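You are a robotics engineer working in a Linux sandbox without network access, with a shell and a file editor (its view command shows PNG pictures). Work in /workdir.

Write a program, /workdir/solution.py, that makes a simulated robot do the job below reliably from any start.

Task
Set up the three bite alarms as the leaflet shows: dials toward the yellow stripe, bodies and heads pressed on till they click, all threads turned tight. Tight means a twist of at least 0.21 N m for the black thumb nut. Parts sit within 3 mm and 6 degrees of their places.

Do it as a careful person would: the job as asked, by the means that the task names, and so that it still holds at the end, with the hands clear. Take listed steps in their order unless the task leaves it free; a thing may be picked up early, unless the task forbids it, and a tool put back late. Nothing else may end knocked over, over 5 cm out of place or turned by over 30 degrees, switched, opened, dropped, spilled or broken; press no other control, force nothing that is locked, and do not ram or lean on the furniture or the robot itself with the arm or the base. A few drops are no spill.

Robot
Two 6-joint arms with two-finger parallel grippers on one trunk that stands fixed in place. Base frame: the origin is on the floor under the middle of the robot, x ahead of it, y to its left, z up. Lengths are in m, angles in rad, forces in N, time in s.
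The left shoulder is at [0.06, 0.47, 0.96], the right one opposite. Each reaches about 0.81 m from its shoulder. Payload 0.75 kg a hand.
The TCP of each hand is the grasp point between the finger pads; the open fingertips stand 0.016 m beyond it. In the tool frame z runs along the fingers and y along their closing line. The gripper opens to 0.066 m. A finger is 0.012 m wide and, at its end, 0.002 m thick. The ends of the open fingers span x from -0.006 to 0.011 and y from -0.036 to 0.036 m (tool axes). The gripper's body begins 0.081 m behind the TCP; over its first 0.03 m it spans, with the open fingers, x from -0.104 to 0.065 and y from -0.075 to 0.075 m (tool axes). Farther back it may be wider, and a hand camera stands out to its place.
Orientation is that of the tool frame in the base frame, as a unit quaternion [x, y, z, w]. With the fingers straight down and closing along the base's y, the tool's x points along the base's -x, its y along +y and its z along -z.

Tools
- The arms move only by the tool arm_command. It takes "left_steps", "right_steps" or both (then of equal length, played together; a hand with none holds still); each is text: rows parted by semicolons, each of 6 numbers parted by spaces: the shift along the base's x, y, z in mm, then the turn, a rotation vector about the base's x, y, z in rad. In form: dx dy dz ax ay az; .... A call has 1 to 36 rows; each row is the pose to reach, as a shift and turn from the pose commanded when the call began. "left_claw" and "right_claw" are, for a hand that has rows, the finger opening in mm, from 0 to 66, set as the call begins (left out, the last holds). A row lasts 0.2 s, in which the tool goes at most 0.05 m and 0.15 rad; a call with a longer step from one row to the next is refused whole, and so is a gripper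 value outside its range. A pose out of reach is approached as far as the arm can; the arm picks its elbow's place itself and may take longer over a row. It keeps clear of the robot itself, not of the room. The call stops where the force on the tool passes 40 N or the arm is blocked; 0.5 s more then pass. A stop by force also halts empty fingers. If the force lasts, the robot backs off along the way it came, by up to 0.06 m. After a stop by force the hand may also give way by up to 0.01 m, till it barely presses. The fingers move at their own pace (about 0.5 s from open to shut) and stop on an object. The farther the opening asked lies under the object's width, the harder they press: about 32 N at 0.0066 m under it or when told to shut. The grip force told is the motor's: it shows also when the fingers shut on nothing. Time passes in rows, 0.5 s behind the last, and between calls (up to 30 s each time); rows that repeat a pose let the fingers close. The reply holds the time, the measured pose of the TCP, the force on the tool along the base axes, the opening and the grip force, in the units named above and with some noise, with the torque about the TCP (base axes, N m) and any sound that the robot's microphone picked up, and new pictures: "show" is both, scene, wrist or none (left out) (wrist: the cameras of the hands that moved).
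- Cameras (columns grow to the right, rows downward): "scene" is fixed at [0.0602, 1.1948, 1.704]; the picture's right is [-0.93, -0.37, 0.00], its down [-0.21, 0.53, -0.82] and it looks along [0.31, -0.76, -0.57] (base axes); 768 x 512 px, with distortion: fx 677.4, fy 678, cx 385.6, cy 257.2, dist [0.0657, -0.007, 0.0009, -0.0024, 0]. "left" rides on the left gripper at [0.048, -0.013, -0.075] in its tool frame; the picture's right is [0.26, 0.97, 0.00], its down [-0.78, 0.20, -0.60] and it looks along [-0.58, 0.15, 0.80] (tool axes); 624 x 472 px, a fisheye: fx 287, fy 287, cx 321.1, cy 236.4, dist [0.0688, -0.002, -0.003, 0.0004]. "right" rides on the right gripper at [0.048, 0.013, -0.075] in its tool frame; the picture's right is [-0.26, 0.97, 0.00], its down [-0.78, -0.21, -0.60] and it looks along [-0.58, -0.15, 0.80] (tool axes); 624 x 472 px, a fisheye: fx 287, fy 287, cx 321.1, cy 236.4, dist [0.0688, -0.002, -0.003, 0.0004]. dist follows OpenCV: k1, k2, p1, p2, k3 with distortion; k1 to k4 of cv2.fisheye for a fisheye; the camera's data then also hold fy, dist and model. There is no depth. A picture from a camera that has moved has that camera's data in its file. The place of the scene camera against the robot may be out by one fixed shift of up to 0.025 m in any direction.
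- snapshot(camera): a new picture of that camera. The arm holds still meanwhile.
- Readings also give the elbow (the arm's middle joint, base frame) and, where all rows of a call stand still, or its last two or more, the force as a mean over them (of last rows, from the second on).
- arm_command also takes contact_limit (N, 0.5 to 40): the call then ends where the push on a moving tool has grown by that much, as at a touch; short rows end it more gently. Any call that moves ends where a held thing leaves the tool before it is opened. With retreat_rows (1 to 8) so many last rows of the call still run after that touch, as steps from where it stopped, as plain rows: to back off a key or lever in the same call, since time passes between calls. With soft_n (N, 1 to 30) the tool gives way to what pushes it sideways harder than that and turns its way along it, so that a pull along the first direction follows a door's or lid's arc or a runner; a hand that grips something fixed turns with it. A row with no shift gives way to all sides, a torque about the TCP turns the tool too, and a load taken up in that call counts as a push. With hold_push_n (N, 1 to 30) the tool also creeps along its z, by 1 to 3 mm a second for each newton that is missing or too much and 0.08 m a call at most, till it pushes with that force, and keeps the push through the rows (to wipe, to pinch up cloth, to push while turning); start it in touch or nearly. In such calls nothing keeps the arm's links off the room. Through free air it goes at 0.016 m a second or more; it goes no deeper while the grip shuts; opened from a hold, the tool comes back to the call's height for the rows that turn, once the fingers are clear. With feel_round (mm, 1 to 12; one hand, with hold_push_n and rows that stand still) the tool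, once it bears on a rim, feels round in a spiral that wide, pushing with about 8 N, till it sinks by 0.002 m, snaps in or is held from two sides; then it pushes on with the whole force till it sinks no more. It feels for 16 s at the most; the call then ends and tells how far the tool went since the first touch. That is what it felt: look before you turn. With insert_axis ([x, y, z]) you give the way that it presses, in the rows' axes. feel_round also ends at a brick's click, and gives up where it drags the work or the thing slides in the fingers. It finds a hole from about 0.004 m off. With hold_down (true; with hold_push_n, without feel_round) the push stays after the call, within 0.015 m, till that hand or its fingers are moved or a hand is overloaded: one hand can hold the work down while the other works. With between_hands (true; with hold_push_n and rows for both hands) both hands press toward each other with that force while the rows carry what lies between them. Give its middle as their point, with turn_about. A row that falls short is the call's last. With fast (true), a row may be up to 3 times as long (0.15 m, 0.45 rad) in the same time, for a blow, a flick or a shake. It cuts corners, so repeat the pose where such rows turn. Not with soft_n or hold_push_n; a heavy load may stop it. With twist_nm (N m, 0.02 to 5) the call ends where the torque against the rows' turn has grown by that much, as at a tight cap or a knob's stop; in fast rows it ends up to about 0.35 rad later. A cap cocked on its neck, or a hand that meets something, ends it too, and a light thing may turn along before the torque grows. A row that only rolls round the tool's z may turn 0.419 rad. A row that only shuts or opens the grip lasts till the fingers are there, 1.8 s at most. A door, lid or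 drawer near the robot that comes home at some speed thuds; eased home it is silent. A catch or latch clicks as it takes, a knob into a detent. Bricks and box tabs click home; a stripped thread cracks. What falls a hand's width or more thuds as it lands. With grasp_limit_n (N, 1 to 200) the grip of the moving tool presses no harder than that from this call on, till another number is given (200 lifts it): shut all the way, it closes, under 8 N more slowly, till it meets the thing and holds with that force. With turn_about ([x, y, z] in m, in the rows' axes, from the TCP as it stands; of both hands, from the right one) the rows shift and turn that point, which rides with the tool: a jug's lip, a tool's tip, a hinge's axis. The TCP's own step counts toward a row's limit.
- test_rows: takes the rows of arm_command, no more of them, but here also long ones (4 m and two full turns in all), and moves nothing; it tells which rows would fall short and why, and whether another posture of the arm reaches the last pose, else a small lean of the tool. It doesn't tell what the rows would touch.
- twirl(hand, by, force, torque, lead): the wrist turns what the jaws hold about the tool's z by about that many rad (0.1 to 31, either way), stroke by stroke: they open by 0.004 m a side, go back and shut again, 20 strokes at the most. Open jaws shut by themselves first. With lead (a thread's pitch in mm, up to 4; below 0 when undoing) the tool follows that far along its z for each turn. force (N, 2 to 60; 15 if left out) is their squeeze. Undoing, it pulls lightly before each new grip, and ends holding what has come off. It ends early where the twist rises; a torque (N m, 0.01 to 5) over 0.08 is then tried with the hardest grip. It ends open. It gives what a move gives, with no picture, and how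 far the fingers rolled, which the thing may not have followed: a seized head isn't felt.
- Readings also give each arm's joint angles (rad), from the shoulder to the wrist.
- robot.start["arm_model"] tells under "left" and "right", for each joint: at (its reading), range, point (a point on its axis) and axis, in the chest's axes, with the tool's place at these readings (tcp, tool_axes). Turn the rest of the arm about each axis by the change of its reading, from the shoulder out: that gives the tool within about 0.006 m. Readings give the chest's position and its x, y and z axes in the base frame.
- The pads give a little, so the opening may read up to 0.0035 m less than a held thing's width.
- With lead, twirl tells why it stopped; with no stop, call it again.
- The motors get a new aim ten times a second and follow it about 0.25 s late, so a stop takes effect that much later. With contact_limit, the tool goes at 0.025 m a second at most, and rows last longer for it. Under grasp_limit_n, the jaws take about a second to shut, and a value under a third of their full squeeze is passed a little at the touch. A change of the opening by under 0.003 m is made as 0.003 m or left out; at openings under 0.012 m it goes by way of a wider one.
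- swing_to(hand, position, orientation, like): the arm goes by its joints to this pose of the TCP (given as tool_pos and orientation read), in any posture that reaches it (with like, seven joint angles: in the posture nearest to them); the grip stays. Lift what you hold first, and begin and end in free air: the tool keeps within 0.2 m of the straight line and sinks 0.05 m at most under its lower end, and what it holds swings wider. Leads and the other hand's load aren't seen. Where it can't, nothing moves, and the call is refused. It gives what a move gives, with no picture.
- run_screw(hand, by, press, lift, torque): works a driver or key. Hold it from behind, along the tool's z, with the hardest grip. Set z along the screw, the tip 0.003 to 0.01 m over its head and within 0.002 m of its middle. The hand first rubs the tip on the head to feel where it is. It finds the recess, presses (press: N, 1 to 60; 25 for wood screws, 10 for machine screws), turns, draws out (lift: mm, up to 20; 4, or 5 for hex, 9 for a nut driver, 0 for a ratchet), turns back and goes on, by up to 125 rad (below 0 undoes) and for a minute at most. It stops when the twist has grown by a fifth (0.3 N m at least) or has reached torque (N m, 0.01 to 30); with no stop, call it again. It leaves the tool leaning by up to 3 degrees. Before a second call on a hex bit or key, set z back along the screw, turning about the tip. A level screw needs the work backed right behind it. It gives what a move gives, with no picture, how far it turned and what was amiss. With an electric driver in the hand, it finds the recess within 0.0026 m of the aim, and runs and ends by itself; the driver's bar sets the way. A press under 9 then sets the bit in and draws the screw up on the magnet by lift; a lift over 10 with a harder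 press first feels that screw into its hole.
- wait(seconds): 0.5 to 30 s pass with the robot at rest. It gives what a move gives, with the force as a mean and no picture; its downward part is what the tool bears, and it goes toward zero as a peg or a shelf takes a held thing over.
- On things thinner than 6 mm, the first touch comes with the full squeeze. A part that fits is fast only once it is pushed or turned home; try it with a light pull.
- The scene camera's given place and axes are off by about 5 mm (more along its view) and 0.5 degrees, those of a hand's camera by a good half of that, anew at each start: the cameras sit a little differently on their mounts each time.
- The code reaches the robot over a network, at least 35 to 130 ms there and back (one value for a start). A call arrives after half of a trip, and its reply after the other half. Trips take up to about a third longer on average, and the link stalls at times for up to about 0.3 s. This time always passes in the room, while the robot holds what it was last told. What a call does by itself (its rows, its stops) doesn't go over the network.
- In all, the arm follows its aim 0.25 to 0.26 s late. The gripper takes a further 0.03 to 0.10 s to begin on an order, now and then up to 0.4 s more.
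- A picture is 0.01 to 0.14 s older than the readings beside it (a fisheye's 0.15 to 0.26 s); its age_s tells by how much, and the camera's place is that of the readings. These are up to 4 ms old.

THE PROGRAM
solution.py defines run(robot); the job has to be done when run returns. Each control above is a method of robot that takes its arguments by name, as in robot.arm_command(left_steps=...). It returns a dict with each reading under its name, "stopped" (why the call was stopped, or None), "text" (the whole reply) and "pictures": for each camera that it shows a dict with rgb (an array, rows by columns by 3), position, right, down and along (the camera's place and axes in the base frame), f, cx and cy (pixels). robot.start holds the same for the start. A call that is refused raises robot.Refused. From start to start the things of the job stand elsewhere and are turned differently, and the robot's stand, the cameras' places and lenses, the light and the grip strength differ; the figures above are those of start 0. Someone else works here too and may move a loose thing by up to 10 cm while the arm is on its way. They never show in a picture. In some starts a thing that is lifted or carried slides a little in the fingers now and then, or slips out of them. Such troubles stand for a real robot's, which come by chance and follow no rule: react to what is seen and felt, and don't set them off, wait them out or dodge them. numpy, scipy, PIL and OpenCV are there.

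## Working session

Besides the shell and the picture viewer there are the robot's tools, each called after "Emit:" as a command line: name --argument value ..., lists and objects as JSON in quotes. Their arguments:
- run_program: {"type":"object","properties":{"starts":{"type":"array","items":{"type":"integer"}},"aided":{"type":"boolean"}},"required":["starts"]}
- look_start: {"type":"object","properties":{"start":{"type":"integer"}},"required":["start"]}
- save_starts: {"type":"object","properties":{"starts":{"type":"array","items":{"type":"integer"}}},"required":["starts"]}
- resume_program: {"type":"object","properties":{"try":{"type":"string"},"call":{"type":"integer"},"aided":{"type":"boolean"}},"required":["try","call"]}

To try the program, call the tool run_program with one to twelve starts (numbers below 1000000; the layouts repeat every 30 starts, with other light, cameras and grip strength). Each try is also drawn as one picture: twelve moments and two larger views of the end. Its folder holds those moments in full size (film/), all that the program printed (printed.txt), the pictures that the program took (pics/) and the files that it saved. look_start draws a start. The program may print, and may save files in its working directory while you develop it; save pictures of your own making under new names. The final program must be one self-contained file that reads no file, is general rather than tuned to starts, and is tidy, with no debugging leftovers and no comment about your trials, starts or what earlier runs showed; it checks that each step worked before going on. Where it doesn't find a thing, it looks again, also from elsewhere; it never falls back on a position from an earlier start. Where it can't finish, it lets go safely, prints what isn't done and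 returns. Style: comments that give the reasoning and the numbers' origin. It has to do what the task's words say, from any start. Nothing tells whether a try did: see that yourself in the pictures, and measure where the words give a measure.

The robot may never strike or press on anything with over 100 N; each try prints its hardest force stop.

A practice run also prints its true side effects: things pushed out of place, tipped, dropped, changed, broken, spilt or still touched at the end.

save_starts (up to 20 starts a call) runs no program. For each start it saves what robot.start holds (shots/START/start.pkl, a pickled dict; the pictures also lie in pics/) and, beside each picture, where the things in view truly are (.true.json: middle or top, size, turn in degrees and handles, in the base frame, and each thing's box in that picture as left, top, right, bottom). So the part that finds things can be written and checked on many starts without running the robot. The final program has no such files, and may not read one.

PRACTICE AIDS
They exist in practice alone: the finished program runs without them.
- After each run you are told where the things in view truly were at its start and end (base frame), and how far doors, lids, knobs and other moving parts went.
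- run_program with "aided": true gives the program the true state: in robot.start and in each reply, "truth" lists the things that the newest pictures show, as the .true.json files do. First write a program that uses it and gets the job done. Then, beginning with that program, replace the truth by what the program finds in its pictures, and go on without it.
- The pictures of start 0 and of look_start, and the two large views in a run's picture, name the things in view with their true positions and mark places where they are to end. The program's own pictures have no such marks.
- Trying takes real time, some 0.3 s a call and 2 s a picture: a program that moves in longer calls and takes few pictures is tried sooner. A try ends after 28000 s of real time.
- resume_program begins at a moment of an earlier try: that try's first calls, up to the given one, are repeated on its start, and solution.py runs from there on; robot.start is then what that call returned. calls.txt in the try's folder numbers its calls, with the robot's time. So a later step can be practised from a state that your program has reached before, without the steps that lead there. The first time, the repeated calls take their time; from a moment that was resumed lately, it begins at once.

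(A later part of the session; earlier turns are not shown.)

```bash
cd /workdir; cat src/g_room.py src/h_looking.py
```

```text
# ---------------------------------------------------------------------------
# The room: what is where, kept up to date from every picture
# ---------------------------------------------------------------------------

# A thing on the table is free along it; the table holds its height and lean.
def standing(shift_mm, turn_deg):
    return spread((shift_mm, shift_mm, 0.2), (0.2, 0.2, turn_deg))


# Between the pads a thing can slide and swing, but hardly move along their closing line.
BETWEEN_PADS = spread((1.5, 0.7, 1.5), (1, 2, 1))
PINCH = np.array([3, 0, 10]) * MM   # where the fingertips bear, in the tool frame
UPRIGHT = Pose()


class Thing:
    def __init__(self, name, shape, period=2 * np.pi, colour=None):
        self.name, self.shape, self.colour = name, shape, colour
        self.period = period   # the turn about its z after which it looks the same
        self.pose = None       # None while not found
        self.rests = [UPRIGHT]
        self.lookalikes = []   # shifts and turns after which many of its edges still fit
        self.sightings = 0
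        self.grasps, self.lift = [], 0.03   # ways to take it, and how far it then goes straight up
        self.misses = collections.Counter()   # failed tries by arm and heading
        self.risk = 3          # the planner's cost for putting it down on the way
        self.held = False
        self.place = None      # where it has been mounted
        self.state = None      # what the last picture told: 'seen', 'missed' or None (not in view)
        self.doubted = False   # whether a good view has missed it since it was last seen
        self.match = 0.0

    def correct(self, step):
        if self.pose:
            self.pose = self.pose + step


class Belief:
    """One covariance over the arms' errors and the things' poses (a Kalman filter).

    Because they share it, a picture ties the hand to the things in it to a fraction of a
    millimetre, though neither is known that well in the room.
    """

    def __init__(self, arms, things):
        sizes = [len(Arm.DOUBT)] * len(arms) + [6] * len(things)
        ends = np.cumsum(sizes)
        self.slots = {owner: slice(end - size, end)
                      for owner, size, end in zip(arms + things, sizes, ends)}
        self.cov = np.zeros((ends[-1], ends[-1]))
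        for arm in arms:
            self.assume(arm, np.diag(Arm.DOUBT ** 2))

    def assume(self, owner, cov):
        slot = self.slots[owner]
        self.cov[slot, :] = self.cov[:, slot] = 0
        self.cov[slot, slot] = cov

    def loosen(self, owner, cov):
        self.cov[self.slots[owner], self.slots[owner]] += cov

    def tie(self, thing, base, play):
        """From now on the thing goes with its base, but for some play."""
        lever = np.eye(6)
        lever[:3, 3:] = np.cross(np.eye(3), thing.pose.p - base.pose.p).T
        slot, rows = self.slots[thing], lever @ self.cov[self.slots[base]]
        self.cov[slot, :], self.cov[:, slot] = rows, rows.T
        self.cov[slot, slot] = rows[:, self.slots[base]] @ lever.T + play

    def moved(self, arm):
        """Fade the arm's rest error with its way since the last picture."""
        # Even a short way leaves a little doubt: the readings come in steps of 1.5 mrad.
        keep = min(arm.nearness(arm.q), 0.95)
        rest = slice(self.slots[arm].stop - 6, self.slots[arm].stop)
        self.cov[rest, :] *= keep
        self.cov[:, rest] *= keep
        self.cov[rest, rest] += (1 - keep ** 2) * np.diag(Arm.DOUBT[-6:] ** 2)
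        arm.errors[-6:] *= keep
        arm.anchor = arm.q

    def view(self, arm, thing, pose):
        """How the state moves the thing against the arm's camera, and the doubt that follows."""
        H = np.zeros((6, len(self.cov)))
        H[:, self.slots[arm]] = -arm.sway(pose.p)
        H[:, self.slots[thing]] = np.eye(6)
        # The shapes and the lens are good to about 0.3 mm and 0.3 degrees.
        return H, H @ self.cov @ H.T + spread(0.3, 0.3)

    def update(self, H, before, after, step):
        """Take over a fit that moved the thing by `step` and shrank its doubt."""
        gain = self.cov @ H.T @ np.linalg.inv(before)
        self.cov -= gain @ (before - after) @ gain.T
        self.cov = (self.cov + self.cov.T) / 2
        for owner, slot in self.slots.items():
            owner.correct(gain[slot] @ step)


class Sight:
    """One picture of an arm's camera, and the work of telling what it shows."""

    def __init__(self, room, arm, data):
        self.room, self.arm = room, arm
        self.picture, self.eye = Picture(data, arm.balance), arm.eye
        self.hand = [Item(fingers(round(arm.gap / MM)), arm.mount.inv, rides=True, measured=False)]

    def screens(self, but=None):
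        """All that may hide something."""
        items = [Item(thing.shape, thing.pose, measured=False) for thing in self.room.things + [self.room.block]
                 if thing.pose and thing is not but and not thing.held]
        if self.arm.load not in (None, but):
            items.append(Item(self.arm.load.shape, self.arm.mount.inv @ self.arm.grip, None, True, False))
        return self.hand + items

    def reach(self, point, cov):
        """Three times the doubt about a point, in pixels."""
        distance = np.linalg.norm(point - self.eye.p)
        doubt = np.sqrt(np.linalg.eigvalsh(cov[:3, :3])[-1])
        return int(np.clip(3 * doubt / distance * self.picture.focal[0], 6, 24))

    def try_pose(self, thing, pose, cov, reach):
        item = Item(thing.shape, pose, cov.copy())
        fit(self.picture, [item] + self.screens(thing), self.eye, reach=reach)
        return item

    def check(self, thing, again=True):
        """Refine a known thing's pose, or note that it is not where it should be."""
        belief, thing.state = self.room.belief, None
        middle = self.eye.inv @ (thing.pose @ thing.shape.middle)
        # Beyond 0.45 m a millimetre is less than two thirds of a pixel.
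        if middle[2] < -thing.shape.radius or np.linalg.norm(middle) > 0.45:
            return
        H, cov = belief.view(self.arm, thing, thing.pose)
        reach = self.reach(thing.pose.p, cov)
        item = first = self.try_pose(thing, thing.pose, cov, reach)
        if item.seen < 10:
            return
        if again and not thing.place and (thing.sightings < 3 or reach > 10 or item.match < 0.6):
            item = self.second_opinion(thing, item, cov)
        step = item.pose - thing.pose
        thing.match = item.match
        surprise = step @ np.linalg.solve(cov, step)
        if item.match > 0.55 and surprise > 30 and again:
            # Plainly there, but not quite where it was: it or the arm has given way.
            if item is not first:
                thing.pose, thing.sightings = upright(*item.pose.p[:2], thing.pose.p[2], item.pose.yaw), 0
            belief.loosen(thing, standing(1, 1) if thing.place else standing(4, 3))
            belief.loosen(self.arm, np.diag(Arm.DOUBT ** 2 * (np.arange(21) > 14)) * 4)
            self.check(thing, False)
        elif item.match > 0.45 and surprise < 40:
            thing.state, thing.doubted = 'seen', False
            thing.sightings += item.seen > 20
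            belief.update(H, cov, item.cov, step)
            self.eye = self.arm.eye
            if thing.colour and thing.period > np.pi and self.dials_behind(thing, thing.pose):
                thing.pose = thing.pose @ upright(0, 0, 0, np.pi)
        else:
            thing.state = 'missed'
            thing.doubted |= item.seen > 20 and item.match < 0.3

    def second_opinion(self, thing, item, cov):
        """A fit can lock on a pose that only looks alike; take another if it matches clearly better."""
        rivals = [self.try_pose(thing, thing.pose @ other, cov + standing(3, 5), 8) for other in thing.lookalikes]
        best = max(rivals, key=lambda rival: rival.match * (rival.seen > 0.7 * item.seen), default=item)
        return self.try_pose(thing, best.pose, cov, 6) if best.match > item.match + 0.06 else item

    def dials_behind(self, body, pose):
        """A body's outline is the same from behind; only the dark panel tells its front."""
        eye = self.eye
        for face in (-1, 1):
            points = pose @ (cuboid([16.5 * face], (-9, 0, 9), (15, 25, 35, 48)) * MM)
            clear = unit(eye.p - points) @ pose.R[:, 0] * face > 0.3
            pixels = self.picture.project(eye.inv @ points)
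            clear &= self.picture.shows(pixels)
            for item in self.screens(body):
                into = (eye @ item.in_camera(eye)).inv
                clear &= ~item.shape.hides(into @ eye.p, into @ points)
            if clear.sum() >= 5:
                painted = likeness(self.picture.at(pixels[clear][None]))[..., PAINTS.index(body.colour)]
                return painted.mean() > 0.75 if face < 0 else painted.mean() < 0.25
        return False

    def check_load(self, free):
        """Refine how the held thing sits in the fingers.  In free air it may have slid far."""
        arm, thing = self.arm, self.arm.load
        turned = np.kron(np.eye(2), arm.mount.R.T)

        def fitted(grip, cov):
            item = Item(thing.shape, arm.mount.inv @ grip, turned @ cov @ turned.T, True)
            fit(self.picture, [item] + self.screens(thing), self.eye, reach=12)
            return item

        item = first = fitted(arm.grip, arm.grip_cov)
        if free or item.match < 0.8 * thing.match:
            like, hidden = likeness(self.picture.rgb), self.cover(self.hand)
            layers = [(np.where(hidden, 0, like[..., paints].max(-1) - 0.5), corners)
                      for paints, corners in thing.shape.blobs]
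            area = self.mask(first.pose @ corners for _, corners in layers).sum() + 2000

            def worth(rival):
                """Upright edges fit anywhere along a slide: level ones and the paint covered count apart."""
                paint = sum(layer[self.mask([rival.pose @ corners])].sum() for layer, corners in layers)
                return ((rival.match + rival.rungs) / 2 + 3.5 * max(paint, 0) / area
                        - 0.008 * angle_of(rival.pose - first.pose) - 9 * (rival.seen < 10))

            down = unit(-arm.tool.R[2] * (1, 0, 1))
            best = max((fitted(arm.grip + down * slide * MM, BETWEEN_PADS) for slide in range(-12, 43, 4)), key=worth)
            if best.match < 0.85 * thing.match:
                swings = [Pose(PINCH, about_y(swing * DEG)) @ Pose(-PINCH) for swing in (-24, -16, -8, 8, 16, 24)]
                best = max([best] + [fitted(swing @ arm.mount @ best.pose, BETWEEN_PADS) for swing in swings], key=worth)
            item = best if worth(best) > worth(first) + 0.1 else first
        thing.match = item.match
        thing.state = 'seen' if item.seen > 10 and item.match > 0.3 else 'missed'
        if thing.state == 'seen':
            arm.grip, arm.grip_cov = arm.mount @ item.pose, turned.T @ item.cov @ turned

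    # -- finding things anew

    def mask(self, solids):
        """The pixels that these convex solids take, given by their corners in the camera's frame."""
        mask = np.zeros(self.picture.rgb.shape[:2], np.uint8)
        for corners in solids:
            # Straight edges bend in a fisheye picture, so cut each solid into many points.
            mix = np.linspace(0, 1, 5)[:, None, None, None]
            points = (corners[:8, None] * mix + corners[None] * (1 - mix)).reshape(-1, 3)
            points = points[points[:, 2] > 0.005]
            if len(points):
                outline = cv2.convexHull((16 * self.picture.project(points)).round().astype(np.int32))
                cv2.fillConvexPoly(mask, outline, 1, shift=4)
        return mask > 0

    def cover(self, items):
        """The pixels that these items take, and those next to them."""
        mask = self.mask(item.in_camera(self.eye) @ corners for item in items for corners in item.shape.corners)
        return cv2.dilate(mask.astype(np.uint8), np.ones((3, 3))) > 0

    def on_level(self, pixel, height):
        eye = self.eye
        ray = eye.R @ self.picture.rays(np.array([pixel]))[0]
        return eye.p + ray * (height - eye.p[2]) / min(ray[2], -1e-3)

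    def probes(self, shape, pose):
        """Pixels that should (weight above 0) and should not (below 0) have the shape's paints."""
        found = []
        for paints, corners in shape.blobs:
            hull = cv2.convexHull(self.picture.project((self.eye.inv @ pose) @ corners)
                                  .astype(np.float32))[:, 0]
            way = np.r_[0, np.cumsum(np.linalg.norm(np.roll(hull, -1, 0) - hull, axis=1))]
            rim = np.stack([np.interp(np.linspace(0, way[-1], 24, endpoint=False), way, np.r_[c, c[0]])
                            for c in hull.T], 1)
            out = unit(np.roll(rim, -1, 0) - np.roll(rim, 1, 0))[:, ::-1] * (1, -1)
            share = 1 / 24 / len(shape.blobs)
            found += [(paints, np.r_[rim - 2 * out, (rim + rim.mean(0)) / 2], share / 2),
                      (paints[:1], rim + 2.5 * out, -share)]
        return found

    def guesses(self, thing, layer, pixel, size):
        """Poses on the table that explain a blob, with their scores (1 at best)."""
        shape = thing.shape
        span = np.arange(-size, size + 1, max(2, size // 7))
        shifts = np.stack(np.meshgrid(span, span), -1).reshape(-1, 2)
        for rest in thing.rests:
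            anchor = rest @ shape.blobs[0][1].mean(0)
            period = thing.period if rest.lean < 0.1 else 2 * np.pi
            # Steps of yaw that move the shape's far end by 5 mm.
            for yaw in np.arange(0, period, 0.005 / np.linalg.norm((shape.high - shape.middle)[:2])):
                def placed(where):
                    return Pose(self.on_level(where, anchor[2]) - about_z(yaw) @ anchor,
                                about_z(yaw)) @ rest

                votes = 0
                for paints, pixels, weight in self.probes(shape, placed(pixel)):
                    cells = np.clip(pixels.round().astype(int) + shifts[:, None], 0,
                                    np.array(self.picture.rgb.shape[1::-1]) - 1)
                    votes += weight * layer(paints)[cells[..., 1], cells[..., 0]].sum(1)
                yield votes.max(), placed(pixel + shifts[votes.argmax()])

    def blobs(self, thing, layer):
        """Middle and size (px) of the blobs on the table that might be a piece of this thing."""
        paints, corners = thing.shape.blobs[0]
        mask = cv2.morphologyEx((layer(paints[:1]) > 0.5).astype(np.uint8), cv2.MORPH_OPEN,
                                np.ones((3, 3)))
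        _, _, stats, middles = cv2.connectedComponentsWithStats(mask)
        sides = np.sort(np.ptp(corners, axis=0))
        for (_, _, width, height, area), pixel in zip(stats[1:], middles[1:]):
            point = self.on_level(pixel, corners[:, 2].mean())
            scale = self.picture.focal[0] / np.linalg.norm(point - self.eye.p)
            # Someone may have moved it by 10 cm, and a dropped thing may bounce a little farther.
            near = not thing.pose or np.linalg.norm((point - thing.pose.p)[:2]) < 0.13 + thing.shape.radius
            if near and within_reach(point) and 0.15 < area / (sides[1] * sides[2] * scale ** 2) < 5:
                yield pixel, int(min(max(width, height, sides[2] * scale) / 2, 28))

    def search(self, wanted):
        """Look for these things among the blobs that no other thing explains."""
        if not wanted:
            return
        like = likeness(self.picture.rgb)
        like[~self.picture.shows(np.indices(like.shape[:2]).T[..., ::-1].swapaxes(0, 1))] = 0
        while wanted:
            taken = self.cover(self.hand + [Item(thing.shape, thing.pose) for thing in self.room.things
                                            if thing.state == 'seen' and thing.shape.radius < 0.1])
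            layer = functools.lru_cache(None)(lambda paints: like[..., paints].max(-1) * ~taken)
            finds = []
            for thing in {thing.pose or thing.shape: thing for thing in wanted[::-1]}.values():
                for pixel, size in self.blobs(thing, layer):
                    ranked = sorted(self.guesses(thing, layer, pixel, size), key=lambda g: -g[0])
                    for score, pose in ranked[:4]:
                        if score > 0.6:
                            finds.append((self.weigh(thing, pose, score), thing, pose, tuple(pixel)))
            finds = sorted((find for find in finds if find[0] > 0), key=lambda find: -find[0])
            accepted, spent = [], []
            for _, thing, pose, blob in finds:
                twins = [other for other in wanted if other.shape is thing.shape]
                # One blob shows one thing; what else it holds is left for the next round.
                if twins and blob not in spent and not self.collides(thing, pose, wanted):
                    # Of equal things, take the one that was last seen nearest to here.
                    twin = min(twins, key=lambda twin: np.linalg.norm(twin.pose.p - pose.p) if twin.pose else 0.04)
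                    if self.accept(twin, pose):
                        accepted, spent = accepted + [twin], spent + [blob]
                        wanted = [other for other in wanted if other is not twin]
            if not accepted:
                return

    def collides(self, thing, pose, but):
        """Whether the thing, at this pose, would have its middle in or right by another."""
        middle = pose @ thing.shape.middle[None]
        return any(other.shape.distance(other.pose.inv @ middle) < 0.005
                   for other in self.room.things + [self.room.block]
                   if other.pose and not other.held and other not in but)

    def weigh(self, thing, pose, score):
        """Fit a guess's edges; its worth is 0 unless both edges and paints agree."""
        sway = self.arm.sway(pose.p)
        slot = self.room.belief.slots[self.arm]
        item = self.try_pose(thing, pose, sway @ self.room.belief.cov[slot, slot] @ sway.T
                             + standing(10, 10), 6)
        good = item.match * score > thing.shape.merit and item.seen > 12
        return item.seen * (item.match - 0.3) * score * good

    def accept(self, thing, pose):
        if thing.shape.radius < 0.1 and pose.lean < 0.1:
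            # Of two ways round that look alike, take the one that faces the robot.
            pose = upright(*pose.p, wrap(pose.yaw, np.pi))
        before, thing.pose, thing.sightings = thing.pose, pose, 0
        self.room.belief.assume(thing, standing(20, 10))
        self.check(thing)
        if thing.state != 'seen':
            thing.pose, thing.doubted = before, True
        return thing.state == 'seen'


def within_reach(point):
    """On the part of the table that an arm can work on."""
    return point[0] > 0.2 and math.hypot(point[0] - 0.06, abs(point[1]) - 0.47) < 0.78
class Room:
    """The arms, the things, and the pictures that keep their places known."""

    def __init__(self, robot):
        self.robot = robot
        self.arms = [Arm(robot, 'left'), Arm(robot, 'right')]
        post, nut, battery = post_shape(), nut_shape(), battery_shape()
        self.plate = Thing('plate', plate_shape())
        self.bar = Thing('bar', bar_shape())
        self.posts = [Thing('post', post, np.pi / 2) for _ in POSTS_Y]
        self.nuts = [Thing('nut', nut, 0.1) for _ in POSTS_Y]
        self.bodies = {c: Thing(c + ' body', body_shape(c), colour=c) for c in PEGS_Y}
        self.batteries = [Thing('battery', battery, np.pi) for _ in PEGS_Y]
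        self.heads = {c: Thing(c + ' head', head_shape(c), np.pi, c) for c in PEGS_Y}
        self.things = [self.plate, self.bar, *self.bodies.values(), *self.heads.values(),
                       *self.posts, *self.batteries, *self.nuts]
        self.block = Thing('block', block_shape())
        for thing in self.posts:
            thing.rests = [Pose(0.006 * EZ)]   # the floor of the block's holes
            thing.grasps, thing.lift = grasps((60, 85), dict.fromkeys((0, 90, 180, -90), 16)), 0.04
            thing.risk = 8   # standing free, it tips at 8 degrees
        self.bar.grasps = grasps([21], {0: 10.5})   # by its middle peg
        for thing in self.nuts:
            thing.grasps = grasps([12.5], dict.fromkeys(range(-75, 76, 15), 30))
        for thing in self.bodies.values():
            thing.grasps = grasps((40, 52), {0: 44, 180: 44})
        for thing in self.batteries:
            thing.grasps = grasps([38], {0: 26.2, 180: 26.2, 90: 17.5, -90: 17.5})
        for thing in self.heads.values():
            thing.grasps = grasps([26], {0: 44, 180: 44, 90: 32, -90: 32})
        for thing in (self.plate, self.bar):
            thing.lookalikes = [Pose(slide * MM * EY) for slide in (-36, -24, -12, 12, 24, 36)]
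        for thing in [*self.bodies.values(), *self.heads.values(), *self.batteries]:
            thing.lookalikes = [upright(0, 0, 0, -np.pi / 2), upright(0, 0, 0, np.pi / 2)][:1 + (thing.period > np.pi)]
        self.belief = Belief(self.arms, self.things)
        for arm in self.arms:
            self.mount_camera(arm, robot.start['pictures'][arm.name])

    def mount_camera(self, arm, data):
        """Balance the camera's colours on the table, and find its true place from the fingers."""
        r, g, b = np.moveaxis(data['rgb'].astype(float), -1, 0)
        wood = (r > g) & (g > b) & (r - b > 0.25 * r) & (r > 70)
        arm.balance = (WOOD / np.median(data['rgb'][wood], 0)).astype(np.float32)
        axes = Rotation.from_matrix(np.array([data['right'], data['down'], data['along']]).T)
        tool = Pose(arm.reply[arm.name + '_tool_pos'],
                    Rotation.from_quat(arm.reply[arm.name + '_orientation']).as_matrix())
        told = Pose(data['position'], axes.as_matrix()).inv @ tool
        picture, outline = Picture(data, arm.balance), finger_outline(arm.gap)
        tries = [Item(outline, told + depth * MM * EZ, spread(3, 0.3), True) for depth in range(-8, 9, 4)]
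        for item in tries:
            fit(picture, [item], reach=18)
        arm.mount = max(tries, key=lambda item: item.match).pose.inv

    def place_block(self):
        """The block shows too little against the table; it lies under the two posts, square to them."""
        a, b = sorted(self.posts, key=lambda post: post.pose.p[1])
        x, y, _ = b.pose.p - a.pose.p
        self.block.pose = upright(*(a.pose.p + b.pose.p)[:2] / 2, 0, math.atan2(-x, y))
        for post in self.posts:
            post.pose = Pose(post.pose.p, self.block.pose.R)
            self.belief.loosen(post, spread(0.5, 1))

    def points(self, without=()):
        """Points on all the things that a hand must keep clear of."""
        return np.vstack([thing.pose @ thing.shape.cloud for thing in self.things + [self.block]
                          if thing.pose and not thing.held and thing not in without] + [-9 * EZ])

    def finished_stand(self):
        """Points on the stand as it will be with everything mounted."""
        parts = [(self.posts[0], y, 8) for y in POSTS_Y] + [(self.bar, 0, 108)]
        for colour, y in PEGS_Y.items():
            parts += [(self.bodies[colour], y, 122), (self.heads[colour], y, 184)]
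        return np.vstack([self.plate.pose @ (thing.shape.cloud + np.array([0, y, z]) * MM)
                          for thing, y, z in parts])

    def loose(self):
        return [thing for thing in self.things if not (thing.held or thing.place or thing is self.plate)]

    def astray(self):
        """The things whose place is not known."""
        return [thing for thing in self.things
                if not thing.pose or (thing.doubted and thing in self.loose())]

    def see(self, arm, touching=False):
        """Take in the picture of the arm's last call, and search it for the things gone astray."""
        sight = Sight(self, arm, arm.picture)
        self.belief.moved(arm)
        if arm.load:
            sight.check_load(free=not touching)
        for thing in self.things:
            if thing.pose and not thing.held:
                sight.check(thing)
        sight.search(self.astray())
        if not self.block.pose and all(post.pose for post in self.posts):
            self.place_block()
```

```bash
cd /workdir; cat src/i_planning.py src/j_skills.py
```

```text
# ---------------------------------------------------------------------------
# Planning: which hand takes a thing how, and by which way it travels
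# ---------------------------------------------------------------------------

class Grasp:
    """The tool's pose in a thing's frame, and the thing's width between the fingers."""

    def __init__(self, height, width, heading, tilt):
        self.pose = Pose(height * MM * EZ, pointing(tilt * DEG, heading * DEG)) @ Pose(-PINCH)
        self.width, self.tilt, self.height, self.heading = width * MM, tilt, height, heading
        self.opening = min(self.width + 0.022, OPEN)


def grasps(heights, widths):
    """Grasps at these heights (mm), with the width (mm) for each heading (degrees)."""
    return [Grasp(height, width, heading, tilt) for height in heights
            for heading, width in widths.items() for tilt in range(10, 71, 5)]


def shortfall(value, good):
    return max(0.0, 1 - value / good) ** 2


class Space:
    """The free room for an arm's hand among these points of the things."""

    def __init__(self, arm, points):
        self.arm, self.points = arm, points

    def clearance(self, tool, gap, load=None):
        """Distance of the hand from the things; with a load, also of that and from the table."""
        near = self.points[np.linalg.norm(self.points - tool @ (0, 0, -0.08), axis=1) < 0.28]
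        shape = hand(round(gap / MM))
        # The fingertips may come right down to the table.
        least = (tool @ shape.cloud[shape.cloud[:, 2] < 0])[:, 2].min()
        if len(near):
            least = min(least, shape.distance(tool.inv @ near))
        if load:
            pose = tool @ self.arm.grip
            least = min(least, (pose @ load.shape.cloud)[:, 2].min(),
                        load.shape.distance(pose.inv @ self.points))
        return least

    def strain(self, tool):
        """A cost for holding this pose: high near a straight elbow or wrist, endless beyond."""
        q = self.arm.joints(tool)
        # Nearer to straight than this, the robot's own solver falls short of the rows.
        if q is None or q[2] - CRANK < 0.3 or q[4] < 0.3:
            return np.inf
        # A wrist nearer than 0.22 m brings the gripper's body against the robot's own.
        if (tool @ (0, 0, -HAND))[0] < 0.22:
            return np.inf
        # A hard press needs an aim about 0.07 rad beyond where the shoulder stands.
        spare = np.abs(self.arm.limits - q[:, None]).min() - 0.07
        return (6 * shortfall(q[2] - CRANK, 0.8) + 3 * shortfall(q[4], 0.8) + 2 * shortfall(spare, 0.12)
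                + 4 * (spare < 0) + 0.1 * q[3] ** 2 + 0.02 * q[5] ** 4)

    def cost(self, pose, hold, opening, rise):
        """What it costs to take or leave a thing at `pose`, with a straight way `rise` above it."""
        tool = pose @ hold
        cost = self.strain(tool)
        if cost == np.inf:
            return cost
        cost = max(cost, self.strain(tool + rise * EZ))
        # The camera should see the thing's foot: the picture ends 0.8 rad from its middle.
        _, down, ahead = (tool @ self.arm.mount).inv @ (pose.p - 0.01 * EZ)
        cost += 4 * ramp(math.atan2(-down, ahead), 0.65, 0.95)
        # The leaflet stands behind the parts, so the hand had best not reach far past them.
        cost += 4 * ramp((tool @ hand(66).cloud)[:, 0].max(), 0.70, 0.76)
        for where in (tool, backed(tool), tool + rise * EZ):
            if cost < np.inf:
                clearance = self.clearance(where, opening)
                cost += 2 * shortfall(clearance, 0.02) if clearance > 0.003 else np.inf
        return cost if self.strain(backed(tool)) < np.inf else np.inf

    def route(self, goal, gap):
        """Joint angles to pass on the way to the angles `goal`, if possible 15 mm clear of everything."""
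        arm = self.arm
        ends = [arm.tool, arm.tool_at(goal)]
        leeway = [self.clearance(end, gap, arm.load) for end in ends]

        @functools.lru_cache(None)
        def margin(a, b):
            """By how much the straight joint move keeps its distance; near the ends less will do."""
            a, b = np.array(a), np.array(b)
            count = int(np.abs(b - a).max() / 0.04) + 2
            tools = [arm.tool_at(q) for q in np.linspace(a, b, count)]
            return min(self.clearance(tool, gap, arm.load) - min(
                0.015, *(room - 0.002 + 0.15 * np.linalg.norm(tool.p - end.p)
                         for room, end in zip(leeway, ends))) for tool in tools)

        def detours(end, q):
            inward, back = unit((arm.shoulder - end.p) * (1, 1, 0)), unit(end.R[:, 2] * (-1, -1, 0))
            for shift in [up * EZ + far * inward for up, far in (
                    (0.04, 0), (0.02, 0.05), (0.08, 0.03), (0.03, 0.12), (0.14, 0.08), (0.12, 0.2),
                    (0.22, 0.15))] + [0.01 * EZ + 0.06 * back, 0.04 * EZ + 0.1 * back]:
                if self.strain(end + shift) < np.inf:
                    yield tuple(arm.joints(end + shift))
            yield tuple(q)

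        routes = sorted(([tuple(arm.q), a, b, tuple(goal)] for a in detours(ends[0], arm.q)
                         for b in detours(ends[1], goal)),
                        key=lambda route: np.linalg.norm(np.diff(route, axis=0), axis=1).sum())
        for least, route in itertools.product((0, -0.004, -0.008), routes):
            if all(margin(*leg) >= least for leg in (route[0:2], route[2:4], route[1:3])):
                return [np.array(b) for a, b in zip(route, route[1:]) if a != b]
        raise Trouble('no free way')


def backed(tool):
    """Where the open hand stands before a grasp and after letting go: 45 mm back along its fingers."""
    return tool @ Pose(-0.045 * EZ)


def options(arms, points, thing, pose, rise):
    """(cost, arm, grasp) for each way to hold the thing at this pose, the cheapest first."""
    found = [(Space(arm, points).cost(pose, grasp.pose, grasp.opening, rise) + thing.misses[arm, grasp.heading],
              arm, grasp) for arm in arms for grasp in thing.grasps]
    return sorted((option for option in found if option[0] < np.inf), key=lambda option: option[0])


def varied(found):
    """Of the four best pairs of arm and heading, the cheapest option and two with other tilts."""
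    kinds = {}
    for option in found:
        same = kinds.setdefault((option[1], option[2].heading), [])
        if len(same) < 3 and all(abs(option[2].tilt - other[2].tilt) >= 15 for other in same):
            same.append(option)
    return sum(list(kinds.values())[:4], [])


def in_middle(point):
    """From 0 to 1: how far a point is in the strip that both arms reach, where they hand things over."""
    return ramp(abs(point[1]), 0.25, 0.15)


def free_spots(points, thing, half_width):
    """Poses on the table in front of the stand, with room for the fingers around them."""
    rows = np.arange(0.025 - half_width, 0.03 + half_width, 0.05)
    for x, y in itertools.product((0.33, 0.38, 0.43, 0.48), rows):
        if np.linalg.norm(points[:, :2] - (x, y), axis=1).min() > min(thing.shape.radius / 2, 0.02) + 0.03:
            for yaw in (-25, 0, 25):
                spot = upright(x, y, 0, yaw * DEG)
                if thing.shape.distance(spot.inv @ points) > 0.02:
                    yield spot


def best_at(spot, found, points, weight=1):
    """The option that costs least if its grasp must also serve at this spot."""
    return min(((weight * cost + Space(arm, points).cost(spot, grasp.pose, grasp.opening, 0.03), arm, grasp)
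                for cost, arm, grasp in found), key=lambda option: option[0])


def plan(room, thing, places, rise):
    """The next carry toward one of `places`: (cost, thing, arm, grasp, where it ends).

    No hand reaches both the far parts and all of the stand, and a grasp steep enough to get
    between other parts is too steep for the stand.  The thing is then put down on the way.
    """
    points = room.points([thing])
    takes = options(room.arms, points, thing, thing.pose, thing.lift)
    leaves = {place: options(room.arms, points, thing, place, rise) for place in places}
    # Placing needs the better posture, so it counts twice.
    plans = [(first + 2 * last, thing, arm, grasp, place) for first, arm, grasp in takes for place in places
             for last, other, same in leaves[place] if other is arm and same is grasp]
    leaves = sorted(sum(leaves.values(), []), key=lambda option: option[0])
    direct = min((carry[0] for carry in plans), default=np.inf)
    if takes and leaves and direct > takes[0][0] + 2 * leaves[0][0] + thing.risk:
        for spot in free_spots(points, thing, 0.225):
            first, arm, grasp = best_at(spot, varied(takes), points)
            if first < np.inf:
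                last = best_at(spot, varied(leaves), points, 2)[0]
                plans.append((first + last + thing.risk, thing, arm, grasp, spot))
    return min(plans, key=lambda carry: carry[0], default=(np.inf, thing, None, None, None))


def plan_aside(room, thing, other):
    """A carry, as above, to a spot where the thing is easy to take and out of the way to `other`."""
    points = room.points([thing])
    takes = varied(options(room.arms, points, thing, thing.pose, thing.lift))
    points = np.vstack([points, room.finished_stand()])
    ways = options(room.arms, room.points(room.loose()), other, other.pose, other.lift)[:6]
    reserved = np.vstack([points] + [other.pose @ backed(grasp.pose) @ hand(66).cloud for _, _, grasp in ways])
    # Most parts go onto the stand with the fingers about 55 degrees off upright.
    later = [(0, arm, grasp) for arm in room.arms for grasp in thing.grasps
             if grasp.heading == 0 and grasp.tilt == 55]
    plans = []
    for spot in free_spots(reserved[reserved[:, 2] < 0.12], thing, 0.425) if takes else ():
        first, arm, grasp = best_at(spot, takes, points)
        plans.append((first + min(best_at(spot, later, points)[0], 3) + 2 * in_middle(spot.p),
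                      thing, arm, grasp, spot))
    return min(plans, key=lambda carry: carry[0], default=(np.inf, thing, None, None, None))
# ---------------------------------------------------------------------------
# Handling: looking round, taking, carrying and putting down
# ---------------------------------------------------------------------------

# Where an arm looks from: x and y (toward its own side) of the TCP, its height, the tilt and the roll.
# Together the pictures cover all that the arm can reach, and each spot from two sides.
VIEWS = ((0.40, 0.05, 0.22, 12, 0), (0.27, 0.15, 0.20, 0, 0), (0.42, 0.24, 0.21, 10, 0),
         (0.42, 0.44, 0.21, 10, 0), (0.54, 0.34, 0.21, 12, 0), (0.29, 0.40, 0.20, 0, 0),
         (0.53, 0.17, 0.23, 28, 0), (0.55, 0.52, 0.22, 12, 0),
         (0.64, 0.28, 0.19, 35, 150), (0.50, 0.18, 0.19, 30, 150), (0.58, 0.46, 0.19, 30, 150))
REST = (0.30, 0.52, 0.28, 10, 0)


class Hands:
    def __init__(self, robot):
        self.room = Room(robot)
        self.arms = self.room.arms
        for arm in self.arms:
            arm.swing(self.posture(arm, REST))
        self.busy = None   # the arm that is away from its rest

    @staticmethod
    def posture(arm, view):
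        x, y, z, tilt, roll = view
        return joints_for(Pose(np.array([x, arm.side * y, z]) - arm.shoulder,
                               pointing(tilt * DEG) @ about_z(arm.side * roll * DEG)))

    def look(self, arm, touching=False):
        """Take in the picture that ended the arm's last move."""
        thing = arm.load
        if thing and arm.gap < 0.003:
            x, y, _ = (arm.tool @ arm.grip).p
            thing.pose, thing.held, thing.doubted, arm.load = upright(x, y, 0), False, True, None
            self.room.belief.assume(thing, standing(10, 10))
            raise Trouble('the %s slipped out of the fingers' % thing.name)
        self.room.see(arm, touching)

    def move(self, arm, tool, **options):
        arm.go(tool, show=True, **options)
        self.look(arm, touching='push' in options)

    def travel(self, arm, q, look=True):
        """Take the arm to the joint angles q, clear of the things, with the other one at rest."""
        if self.busy not in (None, arm):
            self.park(self.busy)
        self.busy = arm
        for _ in range(3):
            route = Space(arm, self.room.points()).route(q, arm.gap if arm.load else OPEN)
            arm.follow(route, claw=None if arm.load else OPEN, show=look)
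            if look:
                self.look(arm)
            if not arm.stopped:
                return
        raise Trouble('the %s arm was stopped on its way' % arm.name)

    def park(self, arm):
        self.travel(arm, self.posture(arm, REST), look=False)
        self.busy = None

    def survey(self):
        """Look from place after place until everything has been seen twice."""
        for views in (VIEWS[:5], VIEWS[5:]):
            for arm in sorted(self.arms, key=lambda arm: arm is not self.busy):
                for view in views:
                    if not all(thing.pose and (thing.sightings > 1 or view in VIEWS[5:]) for thing in self.room.things):
                        self.travel(arm, self.posture(arm, view))

    def find(self, thing):
        """Look for a thing gone astray, first from where its last place shows best."""
        def remoteness(option):
            arm, view = option
            # The camera looks at the table about 0.12 m ahead of the fingers.
            ahead = np.array([view[0] + 0.12 * (view[4] == 0), arm.side * view[1]])
            return np.linalg.norm(ahead - thing.pose.p[:2]) if thing.pose else -arm.side

        for count, (arm, view) in enumerate(sorted(itertools.product(self.arms, VIEWS), key=remoteness)):
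            if thing not in self.room.astray():
                return
            if count == 6:
                thing.pose = None   # it may be anywhere
            self.travel(arm, self.posture(arm, view))
        if thing in self.room.astray():
            raise Trouble('the %s is nowhere to be seen' % thing.name)

    def take(self, arm, thing, grasp):
        planned = thing.pose

        def goal():
            """The tool's pose for the grasp, as long as the thing stays where the plan has it."""
            shift = np.linalg.norm(thing.pose @ thing.shape.middle - planned @ thing.shape.middle)
            if thing.doubted or shift > 0.012 or angle_of(thing.pose - planned) > 15:
                raise Trouble('the %s is not where it was' % thing.name)
            return thing.pose @ grasp.pose

        self.travel(arm, arm.reach(backed(goal())))
        thing.doubted |= thing.state != 'seen'
        self.move(arm, goal(), claw=grasp.opening)
        try:
            for _ in range(3):
                off = (goal() @ Pose(PINCH)) - (arm.tool @ Pose(PINCH))
                # Along the pads the grasp must be right; across them the fingers centre the thing.
                if (np.abs(off[:3] @ arm.tool.R) < (0.002, 0.003, 0.0025)).all() and angle_of(off) < 2.5:
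                    break
                self.move(arm, goal())
            arm.set_claw(0, 5)
            # The pads give, so the opening reads up to 3.5 mm under the width.
            if not -0.005 < arm.gap - grasp.width < 0.002:
                thing.misses[arm, grasp.heading] += 1
                thing.sightings = 0
                self.room.belief.loosen(thing, standing(4, 10))
                raise Trouble('the fingers missed the %s' % thing.name)
        except Trouble:
            self.draw_back(arm, grasp.opening)
            raise
        # The fingers centre the thing and square it up to their pads.
        slip = (arm.tool.inv @ thing.pose @ grasp.pose) - Pose()
        arm.grip = (Pose() + slip * (1, 0, 1, 0, 1, 0)) @ grasp.pose.inv
        arm.load, arm.grip_cov, thing.held = thing, spread(1.5, 2), True
        self.move(arm, arm.tool + thing.lift * EZ)

    def draw_back(self, arm, gap):
        """Open the fingers, which takes them up to four rows, and draw them back."""
        arm.send([arm.neutral], rest=1)
        self.move(arm, backed(arm.tool), claw=gap, wait=4)

    def let_go(self, arm, pose, base=None):
        """Leave the held thing at this pose, on the table or on a base, and look at it."""
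        thing = arm.load
        thing.pose, thing.held, arm.load = pose, False, None
        if base:
            self.room.belief.tie(thing, base, spread((1, 1, 2), 1.5))
        else:
            self.room.belief.assume(thing, standing(3, 3))
        self.draw_back(arm, arm.gap + 0.018)

    def put_down(self, arm, spot):
        self.travel(arm, arm.reach((spot + 0.015 * EZ) @ arm.grip.inv))
        for depth in (0.002, 0.005, 0.008):
            self.move(arm, (spot + -depth * EZ) @ arm.grip.inv, push=1)
            pose = arm.tool @ arm.grip
            if pose.p[2] < 0.002:
                break
        self.let_go(arm, upright(*pose.p[:2], 0, pose.yaw))

    def set_aside(self, arm):
        """Put the held thing on the best free spot that can be reached with the grip as it is."""
        space = Space(arm, self.room.points())
        spot = min(free_spots(space.points, arm.load, 0.425), default=None,
                   key=lambda spot: space.cost(spot, arm.grip.inv, arm.gap + 0.018, 0.03))
        if not spot:
            raise Trouble('no room to put the %s down' % arm.load.name)
        self.put_down(arm, spot)
```

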